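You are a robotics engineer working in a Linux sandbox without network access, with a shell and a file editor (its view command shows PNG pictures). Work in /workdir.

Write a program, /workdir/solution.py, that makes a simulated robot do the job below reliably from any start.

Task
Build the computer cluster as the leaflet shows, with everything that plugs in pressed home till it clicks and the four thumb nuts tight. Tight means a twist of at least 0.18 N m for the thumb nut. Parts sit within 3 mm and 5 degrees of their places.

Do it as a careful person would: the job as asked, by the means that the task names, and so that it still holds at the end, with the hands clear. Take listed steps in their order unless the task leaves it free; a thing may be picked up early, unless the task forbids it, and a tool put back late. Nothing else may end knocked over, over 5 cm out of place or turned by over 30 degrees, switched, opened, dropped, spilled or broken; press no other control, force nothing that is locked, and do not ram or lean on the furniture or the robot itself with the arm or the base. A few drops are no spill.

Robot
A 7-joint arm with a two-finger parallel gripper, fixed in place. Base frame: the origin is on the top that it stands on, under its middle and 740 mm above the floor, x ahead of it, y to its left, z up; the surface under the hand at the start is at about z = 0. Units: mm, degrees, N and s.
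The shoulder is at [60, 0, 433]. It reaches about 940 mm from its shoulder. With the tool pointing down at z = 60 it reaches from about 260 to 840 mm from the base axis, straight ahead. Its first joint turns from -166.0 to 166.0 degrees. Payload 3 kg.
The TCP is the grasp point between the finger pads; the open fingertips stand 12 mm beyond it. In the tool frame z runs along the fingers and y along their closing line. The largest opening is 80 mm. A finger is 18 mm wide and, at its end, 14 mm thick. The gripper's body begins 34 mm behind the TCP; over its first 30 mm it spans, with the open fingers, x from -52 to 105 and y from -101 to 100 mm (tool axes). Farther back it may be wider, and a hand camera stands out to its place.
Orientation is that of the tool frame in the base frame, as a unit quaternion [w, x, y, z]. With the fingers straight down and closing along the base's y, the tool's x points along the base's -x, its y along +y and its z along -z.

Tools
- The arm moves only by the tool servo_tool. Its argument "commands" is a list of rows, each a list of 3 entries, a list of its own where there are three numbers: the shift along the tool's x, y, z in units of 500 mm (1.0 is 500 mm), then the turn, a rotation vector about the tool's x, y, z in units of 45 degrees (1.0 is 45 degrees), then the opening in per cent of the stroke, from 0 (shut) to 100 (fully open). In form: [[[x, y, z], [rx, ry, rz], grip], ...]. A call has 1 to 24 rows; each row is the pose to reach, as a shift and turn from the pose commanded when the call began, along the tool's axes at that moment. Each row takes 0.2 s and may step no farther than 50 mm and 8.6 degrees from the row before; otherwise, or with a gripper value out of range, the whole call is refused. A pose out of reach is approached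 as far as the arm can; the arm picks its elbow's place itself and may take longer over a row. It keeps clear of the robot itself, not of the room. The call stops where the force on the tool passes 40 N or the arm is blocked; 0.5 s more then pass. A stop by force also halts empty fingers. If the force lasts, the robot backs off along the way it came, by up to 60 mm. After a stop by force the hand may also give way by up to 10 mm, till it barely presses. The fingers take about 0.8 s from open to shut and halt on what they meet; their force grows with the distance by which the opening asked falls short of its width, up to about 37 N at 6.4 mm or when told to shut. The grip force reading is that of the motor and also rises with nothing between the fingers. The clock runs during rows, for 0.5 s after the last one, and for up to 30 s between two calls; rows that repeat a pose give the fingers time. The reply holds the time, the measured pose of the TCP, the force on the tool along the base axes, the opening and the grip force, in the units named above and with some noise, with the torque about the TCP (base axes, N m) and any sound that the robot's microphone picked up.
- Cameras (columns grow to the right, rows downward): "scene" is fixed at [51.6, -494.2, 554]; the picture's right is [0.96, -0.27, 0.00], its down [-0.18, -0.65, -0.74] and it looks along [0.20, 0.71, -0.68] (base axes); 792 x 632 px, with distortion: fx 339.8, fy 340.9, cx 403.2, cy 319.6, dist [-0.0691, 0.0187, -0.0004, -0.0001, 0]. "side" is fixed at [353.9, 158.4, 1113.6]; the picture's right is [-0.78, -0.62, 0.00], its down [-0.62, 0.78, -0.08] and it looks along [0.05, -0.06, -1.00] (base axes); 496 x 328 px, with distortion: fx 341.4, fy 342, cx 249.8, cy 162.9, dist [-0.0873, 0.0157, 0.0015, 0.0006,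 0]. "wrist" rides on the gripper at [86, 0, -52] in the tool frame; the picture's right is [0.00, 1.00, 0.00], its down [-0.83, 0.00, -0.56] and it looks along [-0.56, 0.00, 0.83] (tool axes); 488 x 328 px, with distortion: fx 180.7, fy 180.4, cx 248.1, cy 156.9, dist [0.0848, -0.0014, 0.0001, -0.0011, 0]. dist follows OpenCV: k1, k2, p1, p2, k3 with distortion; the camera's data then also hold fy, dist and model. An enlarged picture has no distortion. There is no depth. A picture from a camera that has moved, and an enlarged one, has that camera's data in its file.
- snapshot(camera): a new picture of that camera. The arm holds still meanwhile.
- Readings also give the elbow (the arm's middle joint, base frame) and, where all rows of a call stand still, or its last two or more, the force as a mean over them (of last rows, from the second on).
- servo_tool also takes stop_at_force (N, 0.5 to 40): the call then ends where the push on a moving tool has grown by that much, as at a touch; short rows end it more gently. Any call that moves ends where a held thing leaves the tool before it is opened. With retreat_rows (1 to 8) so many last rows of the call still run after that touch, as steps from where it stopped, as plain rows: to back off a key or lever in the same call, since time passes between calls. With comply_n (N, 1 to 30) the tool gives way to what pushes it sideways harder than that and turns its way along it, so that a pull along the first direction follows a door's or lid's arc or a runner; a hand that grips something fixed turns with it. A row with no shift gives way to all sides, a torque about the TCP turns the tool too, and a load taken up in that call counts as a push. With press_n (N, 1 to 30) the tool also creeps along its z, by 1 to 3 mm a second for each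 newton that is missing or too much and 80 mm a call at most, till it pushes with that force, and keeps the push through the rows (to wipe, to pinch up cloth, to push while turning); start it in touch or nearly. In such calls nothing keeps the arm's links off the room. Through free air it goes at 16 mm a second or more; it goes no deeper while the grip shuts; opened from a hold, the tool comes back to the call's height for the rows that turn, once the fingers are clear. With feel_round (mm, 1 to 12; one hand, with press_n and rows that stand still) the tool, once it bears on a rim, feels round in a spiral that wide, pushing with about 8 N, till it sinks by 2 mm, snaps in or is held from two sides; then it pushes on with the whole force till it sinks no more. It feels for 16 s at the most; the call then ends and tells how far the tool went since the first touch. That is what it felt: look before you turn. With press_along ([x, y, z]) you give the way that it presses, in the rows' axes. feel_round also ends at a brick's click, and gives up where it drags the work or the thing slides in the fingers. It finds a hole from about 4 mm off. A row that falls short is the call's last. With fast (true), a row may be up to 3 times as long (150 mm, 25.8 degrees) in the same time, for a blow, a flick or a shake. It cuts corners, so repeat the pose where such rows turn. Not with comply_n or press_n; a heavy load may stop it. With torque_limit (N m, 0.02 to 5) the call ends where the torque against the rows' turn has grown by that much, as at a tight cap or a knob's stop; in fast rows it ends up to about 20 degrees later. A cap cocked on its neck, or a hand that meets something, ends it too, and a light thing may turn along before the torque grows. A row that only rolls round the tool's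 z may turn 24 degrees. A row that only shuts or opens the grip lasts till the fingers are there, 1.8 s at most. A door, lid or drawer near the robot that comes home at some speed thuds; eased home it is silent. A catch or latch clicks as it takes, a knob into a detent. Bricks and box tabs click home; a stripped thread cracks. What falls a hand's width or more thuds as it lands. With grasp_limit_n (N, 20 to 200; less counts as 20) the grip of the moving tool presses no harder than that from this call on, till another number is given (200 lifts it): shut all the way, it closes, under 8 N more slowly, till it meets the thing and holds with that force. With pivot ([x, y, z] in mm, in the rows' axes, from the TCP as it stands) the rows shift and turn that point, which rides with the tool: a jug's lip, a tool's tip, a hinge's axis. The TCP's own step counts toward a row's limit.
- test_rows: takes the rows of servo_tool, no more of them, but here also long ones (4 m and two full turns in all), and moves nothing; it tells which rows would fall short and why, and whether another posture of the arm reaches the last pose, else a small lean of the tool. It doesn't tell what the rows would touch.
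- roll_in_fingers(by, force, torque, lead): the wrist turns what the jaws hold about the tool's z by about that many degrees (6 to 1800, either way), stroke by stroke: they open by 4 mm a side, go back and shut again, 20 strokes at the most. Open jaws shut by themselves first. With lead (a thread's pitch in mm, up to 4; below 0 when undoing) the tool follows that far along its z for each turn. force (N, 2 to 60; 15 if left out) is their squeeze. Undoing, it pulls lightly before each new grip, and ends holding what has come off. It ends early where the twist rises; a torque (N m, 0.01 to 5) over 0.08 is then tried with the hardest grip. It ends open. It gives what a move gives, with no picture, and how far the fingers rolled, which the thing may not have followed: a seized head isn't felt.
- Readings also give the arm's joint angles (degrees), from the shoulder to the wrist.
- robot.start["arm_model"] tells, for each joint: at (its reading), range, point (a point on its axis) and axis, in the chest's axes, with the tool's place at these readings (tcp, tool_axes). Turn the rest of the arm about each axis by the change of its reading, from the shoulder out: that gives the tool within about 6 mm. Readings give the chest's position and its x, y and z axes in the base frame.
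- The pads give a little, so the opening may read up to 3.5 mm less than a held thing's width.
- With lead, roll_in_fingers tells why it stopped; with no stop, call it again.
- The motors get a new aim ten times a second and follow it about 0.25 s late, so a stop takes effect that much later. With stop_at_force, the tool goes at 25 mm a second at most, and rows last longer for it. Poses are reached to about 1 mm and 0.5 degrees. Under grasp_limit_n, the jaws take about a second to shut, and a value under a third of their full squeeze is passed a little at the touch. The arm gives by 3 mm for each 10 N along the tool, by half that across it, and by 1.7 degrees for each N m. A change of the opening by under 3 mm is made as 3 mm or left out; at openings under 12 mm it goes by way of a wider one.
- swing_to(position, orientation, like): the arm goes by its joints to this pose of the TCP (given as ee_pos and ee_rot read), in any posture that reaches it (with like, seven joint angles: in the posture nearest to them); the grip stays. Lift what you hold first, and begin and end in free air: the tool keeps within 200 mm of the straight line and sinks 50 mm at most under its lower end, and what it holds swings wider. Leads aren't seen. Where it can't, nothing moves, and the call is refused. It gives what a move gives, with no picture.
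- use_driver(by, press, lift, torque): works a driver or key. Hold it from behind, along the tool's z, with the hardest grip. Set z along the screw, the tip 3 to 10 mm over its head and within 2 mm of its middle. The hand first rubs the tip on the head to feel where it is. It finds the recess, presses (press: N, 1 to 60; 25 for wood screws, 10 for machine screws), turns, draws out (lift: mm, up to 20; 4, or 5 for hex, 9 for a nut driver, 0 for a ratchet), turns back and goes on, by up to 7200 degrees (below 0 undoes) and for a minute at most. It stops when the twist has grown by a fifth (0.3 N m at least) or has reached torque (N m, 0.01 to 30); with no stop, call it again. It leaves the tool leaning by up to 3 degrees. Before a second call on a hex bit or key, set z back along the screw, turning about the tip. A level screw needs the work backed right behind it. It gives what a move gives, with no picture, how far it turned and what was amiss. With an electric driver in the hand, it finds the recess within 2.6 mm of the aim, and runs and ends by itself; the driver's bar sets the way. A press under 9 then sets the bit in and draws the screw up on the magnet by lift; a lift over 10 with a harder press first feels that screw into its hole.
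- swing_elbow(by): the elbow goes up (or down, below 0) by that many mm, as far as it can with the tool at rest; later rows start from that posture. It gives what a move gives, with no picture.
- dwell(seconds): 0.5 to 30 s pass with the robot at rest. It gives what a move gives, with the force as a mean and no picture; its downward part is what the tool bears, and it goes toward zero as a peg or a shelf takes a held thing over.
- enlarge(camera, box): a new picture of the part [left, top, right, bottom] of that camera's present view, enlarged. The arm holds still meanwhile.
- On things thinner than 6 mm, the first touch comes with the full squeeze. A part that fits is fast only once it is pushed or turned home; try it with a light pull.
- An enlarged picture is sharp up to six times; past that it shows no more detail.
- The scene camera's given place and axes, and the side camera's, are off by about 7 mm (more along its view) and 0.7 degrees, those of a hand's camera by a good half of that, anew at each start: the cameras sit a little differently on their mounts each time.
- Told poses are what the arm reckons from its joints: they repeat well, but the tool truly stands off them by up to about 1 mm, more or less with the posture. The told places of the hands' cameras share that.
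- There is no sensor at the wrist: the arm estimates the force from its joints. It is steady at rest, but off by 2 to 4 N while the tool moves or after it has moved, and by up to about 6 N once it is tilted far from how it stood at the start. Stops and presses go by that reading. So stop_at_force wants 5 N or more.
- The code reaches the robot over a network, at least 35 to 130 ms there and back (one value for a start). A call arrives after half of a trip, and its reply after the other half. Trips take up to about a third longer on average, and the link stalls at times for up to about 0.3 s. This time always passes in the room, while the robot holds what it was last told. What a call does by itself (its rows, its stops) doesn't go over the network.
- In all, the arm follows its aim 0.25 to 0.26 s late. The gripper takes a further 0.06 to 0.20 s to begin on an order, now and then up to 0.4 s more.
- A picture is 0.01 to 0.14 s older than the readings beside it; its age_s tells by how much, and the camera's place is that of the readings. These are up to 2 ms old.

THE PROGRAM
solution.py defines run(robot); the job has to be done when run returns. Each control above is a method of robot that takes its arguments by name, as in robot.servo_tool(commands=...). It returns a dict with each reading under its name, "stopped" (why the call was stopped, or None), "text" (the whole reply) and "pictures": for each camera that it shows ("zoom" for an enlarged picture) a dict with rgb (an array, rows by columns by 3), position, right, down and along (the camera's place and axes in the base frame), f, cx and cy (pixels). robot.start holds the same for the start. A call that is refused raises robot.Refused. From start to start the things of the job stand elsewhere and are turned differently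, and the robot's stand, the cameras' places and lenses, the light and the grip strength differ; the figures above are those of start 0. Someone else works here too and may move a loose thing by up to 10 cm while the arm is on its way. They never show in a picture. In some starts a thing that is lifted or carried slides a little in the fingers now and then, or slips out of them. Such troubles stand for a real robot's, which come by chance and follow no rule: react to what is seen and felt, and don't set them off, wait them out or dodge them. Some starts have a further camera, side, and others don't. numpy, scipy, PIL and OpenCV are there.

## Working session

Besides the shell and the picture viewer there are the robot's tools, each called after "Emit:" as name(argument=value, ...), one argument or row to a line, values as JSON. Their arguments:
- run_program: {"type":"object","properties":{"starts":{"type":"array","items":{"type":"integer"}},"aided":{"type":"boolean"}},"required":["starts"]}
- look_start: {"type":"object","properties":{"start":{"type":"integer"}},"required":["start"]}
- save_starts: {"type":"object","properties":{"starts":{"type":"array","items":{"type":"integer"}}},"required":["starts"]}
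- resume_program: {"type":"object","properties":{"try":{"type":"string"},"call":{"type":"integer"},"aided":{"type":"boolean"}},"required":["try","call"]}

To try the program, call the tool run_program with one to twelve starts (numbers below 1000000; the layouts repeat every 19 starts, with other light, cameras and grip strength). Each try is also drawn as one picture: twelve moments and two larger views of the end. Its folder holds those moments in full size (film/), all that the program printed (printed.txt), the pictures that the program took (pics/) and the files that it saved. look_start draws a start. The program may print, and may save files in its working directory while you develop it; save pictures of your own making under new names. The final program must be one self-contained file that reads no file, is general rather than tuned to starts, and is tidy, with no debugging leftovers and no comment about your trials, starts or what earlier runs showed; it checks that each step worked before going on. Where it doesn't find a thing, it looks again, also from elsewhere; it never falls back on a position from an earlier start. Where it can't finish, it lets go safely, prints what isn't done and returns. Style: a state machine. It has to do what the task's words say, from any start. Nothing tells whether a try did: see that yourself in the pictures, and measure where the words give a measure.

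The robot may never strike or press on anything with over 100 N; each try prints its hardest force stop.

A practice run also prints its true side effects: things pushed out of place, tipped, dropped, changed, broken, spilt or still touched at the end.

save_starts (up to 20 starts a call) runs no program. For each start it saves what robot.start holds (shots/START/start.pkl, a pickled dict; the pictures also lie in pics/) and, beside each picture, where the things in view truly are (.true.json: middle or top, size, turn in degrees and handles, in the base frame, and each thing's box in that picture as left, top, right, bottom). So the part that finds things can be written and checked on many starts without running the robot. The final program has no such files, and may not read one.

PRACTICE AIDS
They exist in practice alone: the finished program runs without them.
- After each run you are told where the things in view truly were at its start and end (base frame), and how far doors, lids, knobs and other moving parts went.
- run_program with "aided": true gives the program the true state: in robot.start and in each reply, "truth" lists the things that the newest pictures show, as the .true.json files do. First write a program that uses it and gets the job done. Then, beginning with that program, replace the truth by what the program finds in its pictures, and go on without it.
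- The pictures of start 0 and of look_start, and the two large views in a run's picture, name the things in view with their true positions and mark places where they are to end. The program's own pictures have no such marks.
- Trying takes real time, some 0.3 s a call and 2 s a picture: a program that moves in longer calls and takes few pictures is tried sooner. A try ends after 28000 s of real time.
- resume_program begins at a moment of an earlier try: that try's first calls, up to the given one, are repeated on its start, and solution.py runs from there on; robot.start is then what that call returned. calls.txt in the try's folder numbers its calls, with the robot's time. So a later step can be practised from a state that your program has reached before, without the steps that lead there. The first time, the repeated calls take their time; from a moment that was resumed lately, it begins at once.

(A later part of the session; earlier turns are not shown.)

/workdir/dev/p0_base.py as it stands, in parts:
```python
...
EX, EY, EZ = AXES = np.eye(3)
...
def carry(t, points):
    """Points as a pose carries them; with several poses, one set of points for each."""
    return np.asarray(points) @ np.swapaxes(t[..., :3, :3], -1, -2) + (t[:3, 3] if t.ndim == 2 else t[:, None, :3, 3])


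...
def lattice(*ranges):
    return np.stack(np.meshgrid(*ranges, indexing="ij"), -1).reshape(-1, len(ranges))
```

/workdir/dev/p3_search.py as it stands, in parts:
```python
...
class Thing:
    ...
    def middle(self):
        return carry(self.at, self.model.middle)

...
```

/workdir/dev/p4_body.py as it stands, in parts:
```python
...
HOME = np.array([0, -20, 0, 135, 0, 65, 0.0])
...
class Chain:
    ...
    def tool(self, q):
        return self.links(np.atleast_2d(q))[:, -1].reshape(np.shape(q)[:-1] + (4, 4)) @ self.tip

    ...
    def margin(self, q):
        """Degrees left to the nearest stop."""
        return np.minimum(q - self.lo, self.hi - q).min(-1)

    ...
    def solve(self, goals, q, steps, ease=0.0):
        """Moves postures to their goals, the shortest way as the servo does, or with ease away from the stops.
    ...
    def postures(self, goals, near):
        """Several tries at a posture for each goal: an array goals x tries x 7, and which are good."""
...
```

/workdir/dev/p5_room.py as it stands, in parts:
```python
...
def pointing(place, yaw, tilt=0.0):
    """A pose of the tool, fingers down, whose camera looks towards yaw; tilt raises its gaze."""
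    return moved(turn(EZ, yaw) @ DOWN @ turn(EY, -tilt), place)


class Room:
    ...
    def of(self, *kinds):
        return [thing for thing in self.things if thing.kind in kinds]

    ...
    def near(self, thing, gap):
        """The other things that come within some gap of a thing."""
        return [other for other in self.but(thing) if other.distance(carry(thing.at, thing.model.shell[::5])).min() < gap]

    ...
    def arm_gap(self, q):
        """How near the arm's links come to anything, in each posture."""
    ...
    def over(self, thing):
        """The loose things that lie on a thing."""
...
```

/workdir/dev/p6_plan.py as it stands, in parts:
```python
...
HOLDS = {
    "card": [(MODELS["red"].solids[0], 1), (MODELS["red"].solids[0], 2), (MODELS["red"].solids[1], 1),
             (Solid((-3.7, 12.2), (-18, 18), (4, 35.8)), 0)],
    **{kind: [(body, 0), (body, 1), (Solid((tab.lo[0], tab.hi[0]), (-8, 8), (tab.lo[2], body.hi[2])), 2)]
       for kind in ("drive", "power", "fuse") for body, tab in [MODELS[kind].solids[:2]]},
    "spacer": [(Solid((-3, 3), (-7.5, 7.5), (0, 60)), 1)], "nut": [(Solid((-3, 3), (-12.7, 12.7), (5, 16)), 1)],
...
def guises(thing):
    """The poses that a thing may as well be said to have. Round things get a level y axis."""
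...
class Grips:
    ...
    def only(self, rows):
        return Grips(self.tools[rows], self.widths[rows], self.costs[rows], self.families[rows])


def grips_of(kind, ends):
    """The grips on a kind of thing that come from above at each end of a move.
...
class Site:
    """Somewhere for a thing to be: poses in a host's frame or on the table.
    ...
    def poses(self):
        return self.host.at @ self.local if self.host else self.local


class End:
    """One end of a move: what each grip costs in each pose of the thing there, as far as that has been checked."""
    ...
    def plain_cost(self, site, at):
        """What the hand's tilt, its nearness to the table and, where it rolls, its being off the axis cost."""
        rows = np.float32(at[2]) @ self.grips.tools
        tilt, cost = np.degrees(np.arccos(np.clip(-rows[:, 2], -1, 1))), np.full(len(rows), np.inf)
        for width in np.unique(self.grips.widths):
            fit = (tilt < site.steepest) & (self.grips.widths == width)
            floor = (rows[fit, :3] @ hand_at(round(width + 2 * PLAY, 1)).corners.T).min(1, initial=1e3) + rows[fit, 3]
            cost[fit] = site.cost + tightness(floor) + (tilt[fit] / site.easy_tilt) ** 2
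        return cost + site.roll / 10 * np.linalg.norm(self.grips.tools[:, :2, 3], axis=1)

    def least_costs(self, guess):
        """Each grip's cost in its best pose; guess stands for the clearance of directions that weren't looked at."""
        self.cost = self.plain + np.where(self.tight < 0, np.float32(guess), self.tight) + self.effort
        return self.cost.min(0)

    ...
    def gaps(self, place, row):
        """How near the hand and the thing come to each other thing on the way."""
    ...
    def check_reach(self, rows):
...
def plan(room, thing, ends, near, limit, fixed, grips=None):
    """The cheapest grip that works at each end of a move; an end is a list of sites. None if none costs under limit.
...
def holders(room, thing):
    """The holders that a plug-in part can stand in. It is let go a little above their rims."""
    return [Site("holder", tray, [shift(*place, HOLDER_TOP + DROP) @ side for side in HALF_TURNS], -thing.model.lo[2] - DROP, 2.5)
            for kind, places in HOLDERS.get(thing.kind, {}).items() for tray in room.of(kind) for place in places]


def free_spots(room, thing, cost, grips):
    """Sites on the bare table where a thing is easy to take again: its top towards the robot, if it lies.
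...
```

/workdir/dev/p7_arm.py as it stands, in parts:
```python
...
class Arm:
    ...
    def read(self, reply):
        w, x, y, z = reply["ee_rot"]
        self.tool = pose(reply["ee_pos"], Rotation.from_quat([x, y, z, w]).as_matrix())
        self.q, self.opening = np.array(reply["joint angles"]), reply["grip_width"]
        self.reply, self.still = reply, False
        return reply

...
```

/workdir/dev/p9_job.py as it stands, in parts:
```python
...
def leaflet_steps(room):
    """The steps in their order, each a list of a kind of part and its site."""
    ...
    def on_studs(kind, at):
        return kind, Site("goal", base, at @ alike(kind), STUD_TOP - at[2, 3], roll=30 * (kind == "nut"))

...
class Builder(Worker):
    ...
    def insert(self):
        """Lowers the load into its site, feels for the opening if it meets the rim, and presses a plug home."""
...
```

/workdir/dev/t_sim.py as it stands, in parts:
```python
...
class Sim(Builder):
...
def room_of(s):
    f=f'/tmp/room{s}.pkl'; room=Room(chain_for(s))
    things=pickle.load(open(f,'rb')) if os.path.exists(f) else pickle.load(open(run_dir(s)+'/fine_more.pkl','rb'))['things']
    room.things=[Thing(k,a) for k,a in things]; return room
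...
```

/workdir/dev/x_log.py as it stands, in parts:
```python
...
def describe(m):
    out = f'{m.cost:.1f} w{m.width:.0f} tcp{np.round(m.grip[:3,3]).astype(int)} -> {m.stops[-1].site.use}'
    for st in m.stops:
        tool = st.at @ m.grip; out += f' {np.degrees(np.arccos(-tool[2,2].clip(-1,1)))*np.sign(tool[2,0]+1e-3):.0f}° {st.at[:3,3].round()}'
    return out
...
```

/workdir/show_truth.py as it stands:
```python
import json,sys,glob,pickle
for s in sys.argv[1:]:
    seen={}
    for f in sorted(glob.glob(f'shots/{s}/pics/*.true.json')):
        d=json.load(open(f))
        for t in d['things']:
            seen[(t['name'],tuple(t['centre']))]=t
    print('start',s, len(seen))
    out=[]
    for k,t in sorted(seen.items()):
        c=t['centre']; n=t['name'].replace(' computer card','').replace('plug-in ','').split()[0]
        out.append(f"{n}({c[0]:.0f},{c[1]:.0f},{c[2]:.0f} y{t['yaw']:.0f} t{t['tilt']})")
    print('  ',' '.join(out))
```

```bash
cd /workdir/dev; cat > /tmp/t1.py <<'E'
import sys; sys.path.insert(0,'/workdir/dev')
from t_sim import *
room=room_of(9); b=Sim(room)
steps=leaflet_steps(room)
base,=room.of('base')
room.things=[t for t in room.things if t.kind in('base','stand','leaflet')]
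k,site=steps[-1][1]
C=room.chain
for yaw in (150,180):
  path=[pointing(site.poses[0][:3,3]+(19+h)*EZ,yaw) for h in (59,17,0)]
  q,good=C.postures([path[0]],HOME); q=q[0]
  print(good,q.round())
  for p in path[1:]:
    q,there=C.solve(np.tile(p,(5,1,1)),q,4); print(there,C.margin(q).round(),room.arm_gap(q).round())
E
python3 /tmp/t1.py; ls /workdir/runs | tail -8; grep -h "" /workdir/runs/020*/replies.txt | sed -n '12p' | cut -c1-900
```

```text
[[False False  True False  True]] [[  -6.  -99.    9.  174.    8.   84. -162.]
 [   2.  -99.   34.  174.   31.   84. -164.]
 [   6.    8.  -39.  168. -140.   -8.  -43.]
 [ -35.  -99.  -30.  174.  -27.   85. -170.]
 [ -38.    8.   39.  168.  140.   -8.   70.]]
[False False  True False  True] [0. 0. 8. 0. 8.] [-67. -50.  40. -29.  40.]
[False False  True False  True] [ 0.  0. 10.  0. 10.] [-66. -57.  43. -32.  43.]
[[False False  True False  True]] [[ -22.  -99.   -3.  174.   -3.   83. -198.]
 [ -10.  -83.  115.  174.  112.   84.  119.]
 [   6.    8.  -39.  168. -140.   -8.  -73.]
 [ -33.  -99.  -14.  174.  -14.   85. -203.]
 [ -38.    8.   39.  168.  140.   -8.   40.]]
[False False  True False  True] [0. 0. 8. 0. 8.] [-69. -10.  40. -63.  40.]
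[False False  True False  True] [ 0.  0. 10.  0. 10.] [-69.  23.  43. -49.  43.]
014_start4
014_start9
015_start4
016_start4
017_start12
018_start4
019_start4
020_start4
528 servo_tool {'torque_limit': 0.25} [0.   0.   0.69] time: 654.4 | ee_pos: [333.4, 248.7, 102.8] | ee_rot: [0.003, 0.717, -0.697, -0.003] | force: [0.7, -0.4, 0.3] | torque: [-0.03, 0.03, 0.01] | grip_width: 24.3 | gripper_force: 30.0 | joint angles: [32.1, 23.0, 3.1, 155.6, -30.0, 2.0, -26.8] | elbow: [227.0, 110.0, 692.0] | joints allow a turn about the tool's z of: [220.0, -210.0] | chest position: [0.1, -0.0, 433.0] | chest axes: [[1.0, 0.0001, 0.0], [-0.0001, 1.0, 0.0], [0.0, 0.0, 1.0]] | stopped in row 4: the torque grew by the amount asked; the commanded pose is now the measured one
```

```bash
cd /workdir/dev; python3 - <<'E'
s=open('p6_plan.py').read()
s=s.replace("site.roll / 10 * np.linalg.norm(self.grips.tools[:, :2, 3], axis=1)","site.roll / 5 * (self.grips.tools[:, :2, 3] ** 2).sum(1)")
open('p6_plan.py','w').write(s)
s=open('p9_job.py').read()
s=s.replace('roll=30 * (kind == "nut")','roll=15 * (kind == "nut")')
open('p9_job.py','w').write(s)
E
cat devlib.py | head -60; cat p1_models.py | sed -n '120,261p'
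```

```text
import os; os.environ["OPENBLAS_NUM_THREADS"]="1"
import glob,pickle,os,sys
HERE=os.path.dirname(os.path.abspath(__file__))
def log(*a): print(*a)
def keep(*a): pass
for f in sorted(glob.glob(HERE+'/p[0-9]_*.py')): exec(compile(open(f).read(),f,'exec'))
from sheet import sheet
np.set_printoptions(precision=2,suppress=True,linewidth=160)
def draw(view,items,s=2,gain=1):
    im=cv2.resize(np.clip(view.rgb[...,::-1]*float(gain),0,255).astype('u1'),None,fx=s,fy=s,interpolation=cv2.INTER_CUBIC)
    for model,at in items:
        p,t,seen,_=model.edges_from(carry(inverse(at),view.eye)); h=model.step*.3
        a=(view.project(carry(at,(p-t*h)[seen]))+.5)*s-.5; b=(view.project(carry(at,(p+t*h)[seen]))+.5)*s-.5
        for u,v in zip(a,b):
            if abs(u).max()<5000 and abs(v).max()<5000: cv2.line(im,tuple((u*16).astype(int)),tuple((v*16).astype(int)),(255,0,255),1,cv2.LINE_AA,4)
    return im
def load_views(path):
    out=[]
    for d in pickle.load(open(path,'rb')):
        v=View.__new__(View); v.__dict__.update({k:x for k,x in d.items() if k in('rgb','f','centre','size','told','tool','opening','camera','eye','axes')}); v.hand=hand_at(round(d.get('opening',80),1)); v.known=[]; v.prepare(d.get('white'),lambda p,e: np.zeros(len(p),bool)); out.append(v)
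    return out
def ortho(v,at,xr,yr,s):
    x,y=np.meshgrid(np.arange(*xr,1/s),np.arange(yr[1],yr[0],-1/s)); P=carry(at,np.stack([x,y,0*x],-1)); px=v.project(P)
    return sample(v.rgb[...,::-1].copy(),px),v.inside(px)&((P-v.eye)@v.axes[:,2]>10)
def gridlines(im,xr,yr,s,step):
    for a in range(int(np.ceil(xr[0]/step))*step,int(xr[1]),step): X=int((a-xr[0])*s); cv2.line(im,(X,0),(X,im.shape[0]),(255,160,0),1); cv2.putText(im,str(a),(X+1,11),0,.4,(0,0,255),1)
    for a in range(int(np.ceil(yr[0]/step))*step,int(yr[1]),step): Y=int((yr[1]-a)*s); cv2.line(im,(0,Y),(im.shape[1],Y),(255,160,0),1); cv2.putText(im,str(a),(1,Y-1),0,.4,(0,0,255),1)
    return im
import json,time
def run_dir(s): return sorted(d for d in glob.glob(f'/workdir/runs/0*_start{s}') if os.path.exists(d+'/fine.pkl'))[-1]
def chain_for(s): return Chain(pickle.load(open(f'/workdir/shots/{s%19}/start.pkl','rb')))
def truth(s):
    seen={}
    for f in sorted(glob.glob(f'/workdir/shots/{s%19}/pics/*.true.json')):
        for t in json.load(open(f))['things']: seen[(t['name'],tuple(t['centre']))]=t
    K={'carrier':'board','fan':'deck'}
    for t in seen.values(): n=t['name'].replace(' computer card','').replace('plug-in ','').split()[0]; t['kind']=K.get(n,n)
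    return list(seen.values())

class Up(pickle.Unpickler):
    def persistent_load(self, p):
        return MODELS[p[1]] if p[0] == 'model' else globals()[p[1]] if p[0] == 'class' else None
def ck(run, call=None):
    fs=sorted(glob.glob(f'/workdir/runs/{run}/ck/{call if call is not None else "*"}_*.pkl'),key=lambda f:(int(os.path.basename(f).split('_')[0]),f))
    b,state,calls,_=Up(open(fs[-1],'rb')).load(); return b
def mark(*a): pass
def describe(m):
    out = f'{m.cost:.1f} w{m.width:.0f} tcp{np.round(m.grip[:3,3]).astype(int)} -> {m.stops[-1].site.use}'
    for st in m.stops:
        tool = st.at @ m.grip; out += f' {np.degrees(np.arccos(-tool[2,2].clip(-1,1)))*np.sign(tool[2,0]+1e-3):.0f}° {st.at[:3,3].round()}'
    return out
def kept(run,n):
    ds,fitted,room=pickle.load(open(glob.glob(f'/workdir/runs/{run}/k/{n:04d}_*')[0],'rb')); out=[]
    for d in ds:
        v=View.__new__(View); v.__dict__.update(d); v.hand=hand_at(round(d.get('opening',80),1)); v.known=[]; v.prepare(d.get('white'),lambda p,e: np.zeros(len(p),bool)); out.append(v)
    return out,fitted,room
        points, tangents, one, two, radius, bevel = np.split(self.edges, [3, 6, 9, 12, 13], axis=1)
        sight = unit(eye - points)
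        side, first, second = unit(np.cross(tangents, sight)), (one * sight).sum(1), (two * sight).sum(1)
        lifted = points + side * radius + 0.1 * (one + two + side * np.sign(radius))
        crest = np.where((first * second < 0)[:, None], side * (side * (one + two)).sum(1, keepdims=True), one + two)
        points = points + side * radius + bevel * (unit(crest) - one - two)
        facing = (np.maximum(first, second) > 0.12) | (radius[:, 0] != 0)
        facing &= np.abs((tangents * sight).sum(1)) < 0.97
        facing[facing] = ~self.hides(lifted[facing], eye)
        return points, tangents, facing, lifted

    @cached_property
    def skin(self):
        """Points, normals and colours on the faces that show a known colour."""
        rows, colours = [], []
        for k, solid in enumerate(self.solids):
            if solid.colour:
                own = solid.skin_samples(self.step * 1.4)
                own = own[self.distance(own[:, :3] + 0.1 * own[:, 3:]) > 0]
                for mark in self.solids[k + 1:]:
                    if mark.mark:
                        own = own[(np.abs(own[:, :3] - mark.middle) > mark.half + 0.5).any(1)]
                rows.append(own)
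                colours += [solid.colour] * len(own)
        rows = np.vstack(rows)
        return rows[:, :3], rows[:, 3:], np.array(colours)

    @lru_cache(maxsize=None)
    def look_from(self, direction, most):
        """What shows from a direction: short pieces of edges as starts and ends, and patches as colour, points and weight."""
        def thinned(points, count):
            points = points[np.random.default_rng(0).permutation(len(points))[:int(count) + 2]]
            return np.float32(np.c_[points, np.ones(len(points))].T)

        eye = self.middle + unit(direction) * (300 + 2 * self.radius)
        rims, tangents, shown, _ = self.edges_from(eye)
        points, normals, colours = self.skin
        seen = (normals * unit(eye - points)).sum(1) > 0.25
        seen[seen] = ~self.hides((points + 0.1 * normals)[seen], eye)
        names, counts = np.unique(colours[seen], return_counts=True)
        weights = np.minimum(counts, 12) * np.where(names == "pale", 0.4, 1.0) * counts ** 0.25
        patches = [(name, thinned(points[seen & (colours == name)], 0.6 * most * weight), weight)
                   for name, weight in zip(names, weights / max(weights.sum(), 1))]
        most *= 2 if self.radius > 100 else 1
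        return thinned(rims[shown], most), thinned((rims + tangents)[shown], most), patches

    @cached_property
    def shell(self):
        """Points all over the surface, for clearances."""
        points = np.vstack([s.skin_samples(np.clip(s.half.max() / 4, 3.5, 14), rim=True)[:, :3]
                            for s in self.solids if s.hard])
        return points[self.distance(points) > -0.3].astype(np.float32)


CARD_COLOURS = ("red", "yellow", "blue", "purple")
STUDS = lattice([-101.0, 101.0], [-51.0, 51.0])
BOARD_SEAT, STUD_TOP, BOARD_TOP, SOCKET_TOP, HOLDER_TOP, DECK_TOP = 16.0, 90.0, 1.6, 11.6, 14.0, 3.0
CARD_SOCKETS = {colour: (-72.0 + 40 * k, 22.0) for k, colour in enumerate(CARD_COLOURS)}
DRIVE_SOCKETS = [(x, -36.0) for x, _ in CARD_SOCKETS.values()]
POWER_SOCKET, FUSE_SOCKET = (83.0, 14.0), (83.0, -26.0)
CARD_HOLDERS = [(x, 26.2) for x in (-72.0, -24.0, 24.0, 72.0)]
DRIVE_HOLDERS = [(x, -38.0) for x, _ in CARD_HOLDERS]
POWER_HOLDER, FUSE_HOLDER = (94.0, 24.0), (94.0, -30.0)


def card_model(colour):
    """Like all plug-in parts it stands along z with its tab below z = 0. Its fins face +x."""
    fins = [Solid(12.2, about(y, 1.9), (0, 35.8), colour) for y in (-10.6, 0, 10.6)]
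    return Model([Solid((0.75, 12.2), (-22.1, 22.1), (0, 35.8), colour), Solid((-0.75, 0.75), (-28, 28), (0, 42), colour),
                  Solid((-0.75, 0.75), (-22.3, 22.3), (-7, 0), "brass"),
                  Solid((-3.7, -0.75), (-18, 18), (4, 36), edges=False)] + fins, 5)


def board_model():
    top = (BOARD_TOP, SOCKET_TOP)
    solids = [Solid((-111, 111), (-61, 61), (0, BOARD_TOP), "green", corner=5)]
    solids += [cylinder(x, y, 6.6, BOARD_TOP) for x, y in STUDS]
    for colour, (x, y) in CARD_SOCKETS.items():
        solids += slotted(x, y, (13.2, 54), (3.8, 46.5), top, colour)
    for x, y in DRIVE_SOCKETS:
        solids += slotted(x, y, (10.8, 30), (5.3, 22.4), top, "black")
    solids += slotted(*POWER_SOCKET, (14.2, 36.2), (5.5, 27.5), top, "pale")
    return Model(solids + slotted(*FUSE_SOCKET, (10.2, 24.2), (3.5, 17.7), top, "orange"), 8)


def card_tray_model():
    solids = [Solid((-98.3, 98.3), (-61, 61), (1.5, 3.5), "dark", corner=6)]
    for card, drive in zip(CARD_HOLDERS, DRIVE_HOLDERS):
        solids += slotted(*card, (30, 62), (3.1, 46.8), (3.5, HOLDER_TOP), "dark")
        solids += slotted(*drive, (20, 36), (4.2, 21.7), (3.5, HOLDER_TOP), "dark")
    return Model(solids, 8)


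def power_tray_model():
    solids = [Solid((-116.3, 116.3), (-55.2, 55.2), (1.5, 3.5), "dark", corner=6)]
    solids += slotted(*POWER_HOLDER, (26, 44), (5.4, 27.8), (3.5, HOLDER_TOP), "dark")
    solids += slotted(*FUSE_HOLDER, (14, 26), (2.2, 18), (3.5, HOLDER_TOP), "dark")
    return Model(solids + [cylinder(x, 28, 5.6, (3.5, 17.5)) for x in (-94, -48, -2, 44)], 6)


def base_model():
    solids = [Solid((-117.6, 117.6), (-67.8, 67.8), (0.5, 9.5), "steel", corner=8)]
    for x, y in STUDS:
        solids += [cylinder(x, y, 12.7, (9.5, BOARD_SEAT)), cylinder(x, y, 5.4, (BOARD_SEAT, 76)),
                   cylinder(x, y, 6, (76, 87.7)), cylinder(x, y, 3.5, (87.7, STUD_TOP))]
    return Model(solids, 6)


def deck_model():
    solids = [Solid((-7, 7), (-32, 32), (DECK_TOP, 23), "black", corner=4),
              Solid((-111, 111), (-61, 61), (0, DECK_TOP), "pale", corner=6)]
    solids += [Solid(about(x, 50), (-25, 25), (DECK_TOP, 13), "grille", corner=4) for x in (-54.5, 54.5)]
    return Model(solids + [cylinder(x, y, 6.6, DECK_TOP) for x, y in STUDS], 8)


def leaflet_model():
    """An A3 sheet; y runs up from the middle of its lower edge."""
    cells = [Solid((x, x + 101), (93, 268), 0, corner=3) for x in (-202, -101, 0, 101)]
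    drawings = [Solid(about(x, 46), about(y, 16), 0, "green", edges=False) for x, y in ((-48, 222), (52, 208), (153, 208))]
    prop = [Solid((-190, 190), (0.65 * depth, 297 - 1.55 * depth), (-depth, -2), edges=False) for depth in (40, 80, 120)]
    return Model([Solid((-210, 210), (0, 297), (-2, 0)), *prop, Solid((-202, 202), (8, 181), 0), *cells, *drawings,
                  Solid((39, 158), (13, 84), 0), *(cylinder(x, y, 10, 0, "brass") for x, y in lattice([47, 150], [20, 77]))], 12)


MODELS = {
    **{colour: card_model(colour) for colour in CARD_COLOURS},
    "drive": Model([Solid((-5.1, 5.1), (-14.65, 14.65), (0, 36.1), "pale", bevel=0.9),
                    Solid((-1.3, 1.3), (-10.3, 10.3), (-6, 0), "black", bevel=0.4), Solid(5.1, (-12.2, 12.2), (12.1, 28.2)),
                    Solid(5.1, (-10, 10), (14.5, 25.5), "print", edges=False)], 3.5),
    "power": Model([Solid((-10, 10), (-19, 19), (0, 26.5), "pale", bevel=1.2),
                    *(Solid((-1.6, 1.6), y, (-5.7, 0), "black", bevel=0.3) for y in ((-13.4, 3.8), (6.6, 13.4))),
                    Solid((-5, 5), (4, 14), 26.5, "green"), Solid(10, (-12, 12), (7, 19), "print", edges=False)], 3.5),
    "fuse": Model([Solid((-3.4, 3.4), (-9.2, 9.2), (0, 13), "orange"), Solid((-0.5, 0.5), (-8.2, 8.2), (-6, 0), "pale")], 2),
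    "spacer": Model([cylinder(0, 0, 15, (0, 60), "black")], 3),
    "nut": Model([cylinder(0, 0, 25.4, (5, 16), "brass"), cylinder(0, 0, 14, (0, 5), edges=False),
                  cylinder(0, 0, 6.4, 16)], 4),
    "board": board_model(), "deck": deck_model(), "base": base_model(),
    "card tray": card_tray_model(), "power tray": power_tray_model(), "leaflet": leaflet_model(),
    "stand": Model([Solid((-180, 147), (-127, 217), (68, 100)), Solid((-200, -180), (-127, 217), (100, 900))], 12),
}
```

```bash
cd /workdir/dev; cat > /tmp/t2.py <<'E'
import sys; sys.path.insert(0,'/workdir/dev')
from t_sim import *
for s,kinds in ((4,('purple','drive')),(12,('fuse',)),(11,('nut',)),(14,('fuse','power tray','card tray'))):
    room=room_of(s)
    for t in room.of(*kinds): print(s,t.kind,t.middle.round(),t.at[2,:3].round(2),[ (o.kind) for o in room.near(t,6)], [o.kind for o in room.over(t)])
E
python3 /tmp/t2.py; python3 show_truth.py 4 12 | cut -c1-110 | grep -i -E "purple|fuse|start|^[0-9]"; sed -n '1,75p' p3_search.py
```

```text
4 purple [530. 674.   8.] [ 0.99 -0.   -0.14] ['yellow'] ['yellow']
4 drive [439. 417.   5.] [ 1.   -0.03  0.01] [] []
4 drive [171. 352.   5.] [ 1.   -0.06  0.01] [] []
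4 drive [281. 606.  15.] [0.99 0.02 0.14] ['board'] []
4 drive [474. 579.  10.] [ 0.96 -0.05 -0.27] ['card tray'] []
12 fuse [ 609. -211.    2.] [ 1.   -0.   -0.03] [] []
11 nut [542. -48.   8.] [-0.   -0.01  1.  ] [] []
11 nut [401. -89.  13.] [0.01 0.   1.  ] ['power tray'] []
11 nut [ 405. -170.   12.] [ 0.18  0.98 -0.  ] [] []
14 card tray [404. 325.   7.] [0. 0. 1.] [] []
14 power tray [ 399. -233.    9.] [0. 0. 1.] ['nut', 'power', 'spacer'] ['nut', 'power', 'spacer', 'spacer']
14 fuse [ 312. -405.    3.] [ 1. -0. -0.] [] []
# ----------------------------------------------------------------------------- finding things

PLUGS = (*CARD_COLOURS, "drive", "power", "fuse")
UPRIGHT, ON_BACK = np.eye(4), turn(EY, -90)
RESTS = {**{kind: [ON_BACK, turn(EY, 90), turn(EX, 90), turn(EX, -90), turn(EX, 180), UPRIGHT] for kind in PLUGS},
         "spacer": [UPRIGHT, turn(EX, 90)], "nut": [UPRIGHT, turn(EX, 180), turn(EX, 90)], "leaflet": [turn(EX, 57)]}
FURNITURE = ("board", "leaflet", "deck", "base", "card tray", "power tray")
FIXTURES = ("stand", "leaflet", "base", "card tray", "power tray")
FAINT, FAIR, SURE = 0.3, 0.5, 0.62
DOUBT = 3.0  # mm by which a thing may be off till it is seen from near by


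def rests_of(kind):
    return RESTS.get(kind, [UPRIGHT])


class Thing:
    """One thing on the table, where it is believed to be."""

    def __init__(self, kind, at, score=1.0):
        self.kind, self.model, self.at, self.score = kind, MODELS[kind], at, score
        self.site, self.doubt, self.moves, self.failed = None, DOUBT, 0, []

    @property
    def loose(self):
        """Whether it is a part that is not built in yet."""
        return self.kind not in FIXTURES and (self.site is None or self.site.use == "holder")

    @property
    def root(self):
        """The thing on the table that carries it."""
        return self.site.host.root if self.site else self

    @property
    def middle(self):
        return carry(self.at, self.model.middle)

    @property
    def corners(self):
        return carry(self.at, self.model.corners)

    def distance(self, points):
        return self.model.distance(carry(inverse(self.at), points))


def grounded(places, things):
    """The places, each on the table or on the highest plate that lies there."""
    places = places * [1.0, 1.0, 0.0]
    for thing in things:
        if thing.kind in FURNITURE and thing.kind != "leaflet":
            plate = max(thing.model.solids, key=lambda solid: solid.half[0])
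            on = (np.abs(carry(inverse(thing.at), places)) < plate.half)[:, :2].all(1)
            places[on, 2] = np.maximum(places[on, 2], thing.at[2, 3] + plate.hi[2])
    return places


def resting(model, axes, places):
    """Poses of a model, turned so, with its middle over these places and its lowest point at their height."""
    poses = np.tile(axes, (len(places), 1, 1))
    poses[:, :3, 3] = places - np.r_[carry(axes, model.middle)[:2], lowest(axes, model.shell)]
    return poses


def headings(kind, rest, grain):
    """The ways that a thing may be turned on the table, in steps that move its rim by about two grains."""
    if kind in ("spacer", "nut") and abs(rest[2, 2]) > 0.9:
        return [rest]
    full = 180 if kind in ("base", "deck", "spacer") else 360
    return [turn(EZ, yaw) @ rest for yaw in spread(0, full, np.degrees(2 * grain / MODELS[kind].radius))]


def grain_of(kind):
    return float(np.clip(MODELS[kind].radius / 9, 2.2, 12))
python3.13: can't open file '/workdir/dev/show_truth.py': [Errno 2] No such file or directory
```

```bash
cd /workdir; python3 show_truth.py 4 12 | cut -c1-400 | head -12; cd dev; cat > /tmp/t2.py <<'E'
import sys; sys.path.insert(0,'/workdir/dev')
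from t_sim import *
def why(room,t,sites):
    ends=[[Site("here",None,guises(t))],sites]
    g=grips_of(t.kind,ends)
    for sites in ends:
        g=g.only(np.isfinite(End(room,t,sites,g,HOME,()).plain.min(0))); print('grips',len(g.costs),'fam',len(set(g.families)))
    E=[End(room,t,s,g,HOME,()) for s in ends]
    tot=g.costs+sum(e.least_costs(.3) for e in E)
    rows=np.argsort(tot); lead=rows[np.sort(np.unique(g.families[rows],return_index=True)[1])]
    for e in E: e.check_reach(lead)
    for r in lead[:14]:
        out=f'{tot[r]:.1f} w{g.widths[r]:.0f} {g.tools[r][:3,3].round()}'
        for e in E:
            p=e.cost[:,r].argmin(); gp=e.gaps(p,r); tool=e.poses[p]@g.tools[r]
            out+=f' | tilt {np.degrees(np.arccos(-tool[2,2])):.0f} eff {e.effort[p,r]:.1f} '+str({(k.kind if k else None):round(float(v),1) for k,v in gp.items() if v<3})
        print(out)
room=room_of(4); t,=room.of('purple'); room.things=[x for x in room.things if x.kind!='yellow']
for x in room.things: x.doubt=0
print(t.at.round(2)); why(room,t,free_spots(room,t,0,None))
room=room_of(12); t,=room.of('fuse')
for x in room.things: x.doubt=0
print(t.at.round(2)); why(room,t,holders(room,t)); why(room,t,free_spots(room,t,0,None))
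E
python3 /tmp/t2.py
```

```text
start 4 16
   blue(483,507,8 y-5 t92) carrier(249,664,6 y-87 t0) fan(235,84,12 y-106 t0) drive(171,352,5 y16 t90) drive(282,606,16 y93 t83) drive(440,416,5 y-30 t90) drive(474,579,11 y-30 t106) fuse(350,-132,3 y-131 t90) power(561,66,10 y-2 t90) purple(531,674,8 y146 t99) red(367,765,8 y-159 t90) spacer(292,-174,30 y-13 t0) spacer(415,159,34 y108 t0) spacer(481,121,30 y-179 t0) spacer(492,208,30 y84 t0) yell
start 12 16
   blue(281,414,8 y174 t88) carrier(135,343,6 y-8 t0) fan(188,-249,12 y-62 t0) drive(247,232,5 y-89 t90) drive(276,320,5 y-70 t90) drive(452,-24,5 y-133 t90) drive(458,244,7 y-77 t93) fuse(609,-210,3 y-16 t90) power(539,-276,10 y-59 t90) purple(463,136,8 y65 t90) red(392,125,8 y-43 t90) spacer(347,-387,30 y-45 t0) spacer(355,-183,34 y-26 t0) spacer(399,-21,30 y137 t0) spacer(434,-132,34 y-115 t0) 
[[ -0.11   0.55  -0.82 545.34]
 [  0.08   0.83   0.55 663.79]
 [  0.99  -0.    -0.14   6.03]
 [  0.     0.     0.     1.  ]]
grips 7030 fam 104
grips 6392 fam 85
2.2 w44 [16.  0. 14.] | tilt 8 eff inf {} | tilt 0 eff 0.2 {}
2.2 w44 [16.  0. 14.] | tilt 8 eff inf {} | tilt 0 eff 0.2 {}
2.2 w44 [15.  0. 14.] | tilt 3 eff inf {'purple': 1.6} | tilt 5 eff 0.3 {'purple': 1.6}
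2.2 w44 [15.  0. 14.] | tilt 3 eff inf {'purple': 1.6} | tilt 5 eff 0.2 {'purple': 1.6}
2.3 w44 [16.  0. 14.] | tilt 2 eff inf {'purple': 1.5} | tilt 10 eff 0.2 {'purple': 1.5}
2.3 w44 [16.  0. 14.] | tilt 2 eff inf {'purple': 1.5} | tilt 10 eff 0.3 {'purple': 1.5}
2.3 w44 [17.  0. 14.] | tilt 13 eff inf {} | tilt 5 eff 0.2 {}
2.3 w44 [17.  0. 14.] | tilt 13 eff inf {} | tilt 5 eff 0.2 {}
2.4 w44 [16.  0. 14.] | tilt 7 eff inf {'purple': 2.2} | tilt 15 eff 0.3 {'purple': 2.2}
2.4 w44 [16.  0. 14.] | tilt 7 eff inf {'purple': 2.2} | tilt 15 eff 0.2 {'purple': 2.2}
2.4 w44 [17.  0. 14.] | tilt 18 eff inf {} | tilt 10 eff 0.2 {}
2.4 w44 [17.  0. 14.] | tilt 18 eff inf {} | tilt 10 eff 0.2 {}
2.5 w44 [17.  0. 14.] | tilt 12 eff inf {'purple': 2.9} | tilt 20 eff 0.3 {'purple': 2.9}
2.5 w44 [17.  0. 14.] | tilt 12 eff inf {'purple': 2.9} | tilt 20 eff 0.1 {'purple': 2.9}
[[  -0.03    0.28   -0.96  612.82]
 [   0.01    0.96    0.28 -211.85]
 [   1.     -0.     -0.03    2.52]
 [   0.      0.      0.      1.  ]]
grips 48 fam 8
grips 3 fam 2
10.6 w18 [-14.   0.  12.] | tilt 52 eff inf {'leaflet': -29.0, 'nut': -1.2, 'power': 2.3} | tilt 40 eff 1.7 {'leaflet': -0.3, 'card tray': -0.8, 'purple': -11.5}
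10.6 w18 [14.  0. 11.] | tilt 32 eff 0.5 {'leaflet': -29.8} | tilt 60 eff 0.2 {'leaflet': -9.0, 'card tray': -0.8}
grips 426 fam 35
grips 426 fam 35
4.2 w18 [11.  0.  5.] | tilt 2 eff 0.1 {'leaflet': -23.6} | tilt 0 eff 0.2 {}
4.3 w18 [12.  0.  8.] | tilt 3 eff 0.1 {'leaflet': -23.4} | tilt 5 eff 0.2 {}
4.4 w18 [12.  0.  5.] | tilt 7 eff 0.1 {'leaflet': -24.7} | tilt 5 eff 0.2 {}
4.6 w18 [13.  0.  6.] | tilt 8 eff 0.1 {'leaflet': -21.7} | tilt 10 eff 0.2 {}
4.8 w18 [13.  0.  6.] | tilt 12 eff 0.2 {'leaflet': -26.7} | tilt 10 eff 0.2 {}
5.0 w18 [13.  0.  6.] | tilt 13 eff 0.1 {'leaflet': -20.4} | tilt 15 eff 0.2 {}
5.2 w18 [13.  0.  6.] | tilt 17 eff 0.2 {'leaflet': -28.5} | tilt 15 eff 0.2 {}
5.6 w18 [14.  0.  6.] | tilt 18 eff inf {'leaflet': -19.1} | tilt 20 eff 0.2 {}
5.7 w18 [14.  0.  6.] | tilt 22 eff 0.3 {'leaflet': -28.2} | tilt 20 eff 0.3 {}
6.2 w18 [14.  0.  6.] | tilt 23 eff inf {'leaflet': -17.8} | tilt 25 eff 0.2 {}
6.2 w18 [14.  0.  5.] | tilt 27 eff 0.4 {'leaflet': -28.5} | tilt 25 eff 0.3 {}
6.6 w18 [14.  0.  4.] | tilt 28 eff inf {'leaflet': -15.7} | tilt 30 eff 0.2 {}
6.7 w18 [-11.   0.   5.] | tilt 2 eff 0.4 {'leaflet': -23.6} | tilt 0 eff 0.3 {}
6.7 w18 [14.  0.  6.] | tilt 32 eff 0.5 {'leaflet': -29.4} | tilt 30 eff 0.4 {}
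```

```bash
cd /workdir/dev; python3 - <<'E'
s=open('/tmp/t2.py').read()
s=s.replace("for r in lead[:14]:","for r in [r for r in lead if np.isfinite(E[0].effort[:,r].min()) and g.widths[r]!=18.4][:12]:")
s=s.replace("why(room,t,holders(room,t)); ","")
open('/tmp/t2.py','w').write(s)
E
python3 /tmp/t2.py
```

```text
[[ -0.11   0.55  -0.82 545.34]
 [  0.08   0.83   0.55 663.79]
 [  0.99  -0.    -0.14   6.03]
 [  0.     0.     0.     1.  ]]
grips 7030 fam 104
grips 6392 fam 85
3.1 w36 [18.  0. 18.] | tilt 21 eff 0.4 {'leaflet': -4.2, 'purple': 2.4} | tilt 20 eff 0.3 {'purple': 2.4}
3.1 w36 [18.  0. 18.] | tilt 21 eff 0.5 {'leaflet': -4.2, 'purple': 2.4} | tilt 20 eff 0.3 {'purple': 2.4}
3.3 w36 [18. -3. 18.] | tilt 26 eff 0.5 {'leaflet': -10.4, 'purple': 2.5} | tilt 25 eff 0.4 {'purple': 2.5}
3.3 w36 [18. -3. 18.] | tilt 26 eff 0.3 {'leaflet': -10.4, 'purple': 2.5} | tilt 25 eff 0.3 {'purple': 2.5}
3.5 w36 [19. -0. 18.] | tilt 31 eff 0.5 {'leaflet': -11.8} | tilt 30 eff 0.3 {}
3.5 w36 [19. -0. 18.] | tilt 31 eff 0.3 {'leaflet': -11.8, 'card tray': -0.8, 'drive': -3.1} | tilt 30 eff 0.4 {}
3.7 w36 [19. -1. 18.] | tilt 36 eff 0.5 {'leaflet': -11.8} | tilt 35 eff 0.4 {}
3.8 w36 [19. -1. 18.] | tilt 36 eff 0.3 {'leaflet': -11.8, 'card tray': -6.2, 'drive': -10.6} | tilt 35 eff 0.5 {}
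3.9 w36 [19. -1. 18.] | tilt 40 eff 0.5 {'leaflet': -14.0, 'purple': 2.5} | tilt 40 eff 0.4 {'purple': 2.5}
4.2 w36 [19. -1. 18.] | tilt 45 eff 0.5 {'leaflet': -19.3, 'purple': 2.8} | tilt 45 eff 0.4 {'purple': 2.8}
4.4 w36 [18. -1. 18.] | tilt 50 eff 0.6 {'leaflet': -19.4, 'card tray': 1.6} | tilt 50 eff 0.4 {}
5.5 w36 [19. -5. 18.] | tilt 55 eff 0.8 {'leaflet': -19.4, 'card tray': -0.6, 'drive': 0.2} | tilt 55 eff 0.4 {}
[[  -0.03    0.28   -0.96  612.82]
 [   0.01    0.96    0.28 -211.85]
 [   1.     -0.     -0.03    2.52]
 [   0.      0.      0.      1.  ]]
grips 426 fam 35
grips 426 fam 35
```

```bash
cd /workdir/dev; cat > /tmp/t3.py <<'E'
import sys; sys.path.insert(0,'/workdir/dev')
from t_sim import *
room=room_of(12); t,=room.of('fuse')
print(HOLDS['fuse'][2][0].lo,HOLDS['fuse'][2][0].hi)
g=grips_of('fuse',[[Site("here",None,guises(t))]]); print(Counter(g.widths))
e=End(room,t,[Site("here",None,guises(t))],g,HOME,())
m=g.widths==19; print(np.isfinite(e.plain.min(0))[m].sum(), g.costs[m].min())
ims=[]
for s in (4,12):
    room=room_of(s); im=np.full((700,550,3),255,'u1')
    P=lambda p:(np.c_[(p[:,0]+100)/2,350-(p[:,1]-(200 if s==4 else 0))/2]).astype('i4')
    for t in room.things:
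        for so in t.model.solids:
            c=carry(t.at,lattice(*np.c_[so.lo,so.hi])); cv2.polylines(im,[cv2.convexHull(P(c))],True,(0,0,0) if t.kind not in('purple','fuse') else (0,0,255),1)
    ims.append(im)
cv2.imwrite('/workdir/pics/k.png',np.hstack(ims))
E
python3 /tmp/t3.py
```

```text
[-0.5 -8.  -6. ] [ 0.5  8.  13. ]
Counter({np.float64(18.4): 14730, np.float64(19.0): 3584})
0 2.3657050860508613
```

View /workdir/pics/k.png

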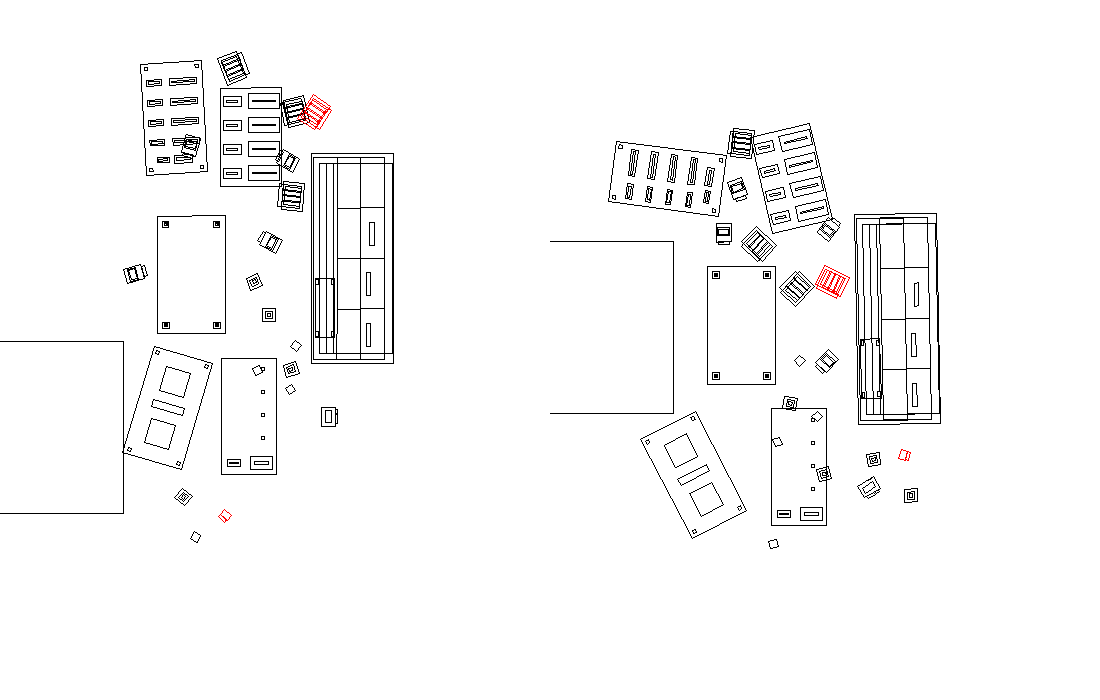

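```bash
cd /workdir/dev; cat > /tmp/t3.py <<'E'
import sys; sys.path.insert(0,'/workdir/dev')
from t_sim import *
room=room_of(4); t,=room.of('purple'); room.things=[x for x in room.things if x.kind!='yellow']
for x in room.things: x.doubt=0
ends=[[Site("here",None,guises(t))],free_spots(room,t,0,None)]
t0=time.time(); m=plan(room,t,ends,HOME,34,()); print(m and describe(m),time.time()-t0)
g=grips_of(t.kind,ends); e=End(room,t,ends[0],g,HOME,())
tilt=np.degrees(np.arccos(-(t.at@g.tools)[:,2,2])); rows=np.flatnonzero((g.widths<37)&(g.widths>30)&(tilt>14)&(tilt<23)&np.isfinite(e.plain[0]))
print(len(rows),set(g.families[rows]))
e.cost=e.plain
for f in sorted(set(g.families[rows])):
    r=rows[g.families[rows]==f]; e.check_reach(r[:1]); 
    gl=np.array([e.gaps(0,k).get(room.of('leaflet')[0],30) for k in r[::3]]); print(f,tilt[r[0]].round(),e.effort[0,r[0]],gl.min().round(),gl.max().round(),g.tools[r[::3][gl.argmax()]][:3,3].round(),g.costs[r[::3][gl.argmax()]].round(1))
E
python3 /tmp/t3.py
```

```text
3.2 w36 tcp[18 18 18] -> table -21° [545. 664.   6.] -20° [114. 535.   4.] 1.4103436470031738
640 {np.int64(70), np.int64(71), np.int64(72), np.int64(73), np.int64(84), np.int64(85), np.int64(86), np.int64(87)}
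70 21.0 0.2551139 -12.0 4.0 [21. 24. 18.] 4.5
71 21.0 0.41808593 -12.0 4.0 [21. 24. 18.] 4.5
72 17.0 0.27027234 -12.0 10.0 [19. 24. 18.] 3.0
73 17.0 0.43897337 -12.0 10.0 [19. 24. 18.] 3.0
84 17.0 inf -0.0 30.0 [19. 10. 18.] 1.0
85 17.0 inf -0.0 30.0 [19. -7. 18.] 1.0
86 22.0 inf 3.0 30.0 [20.  0. 18.] 1.0
87 22.0 inf 3.0 30.0 [ 20. -10.  18.] 1.2
```

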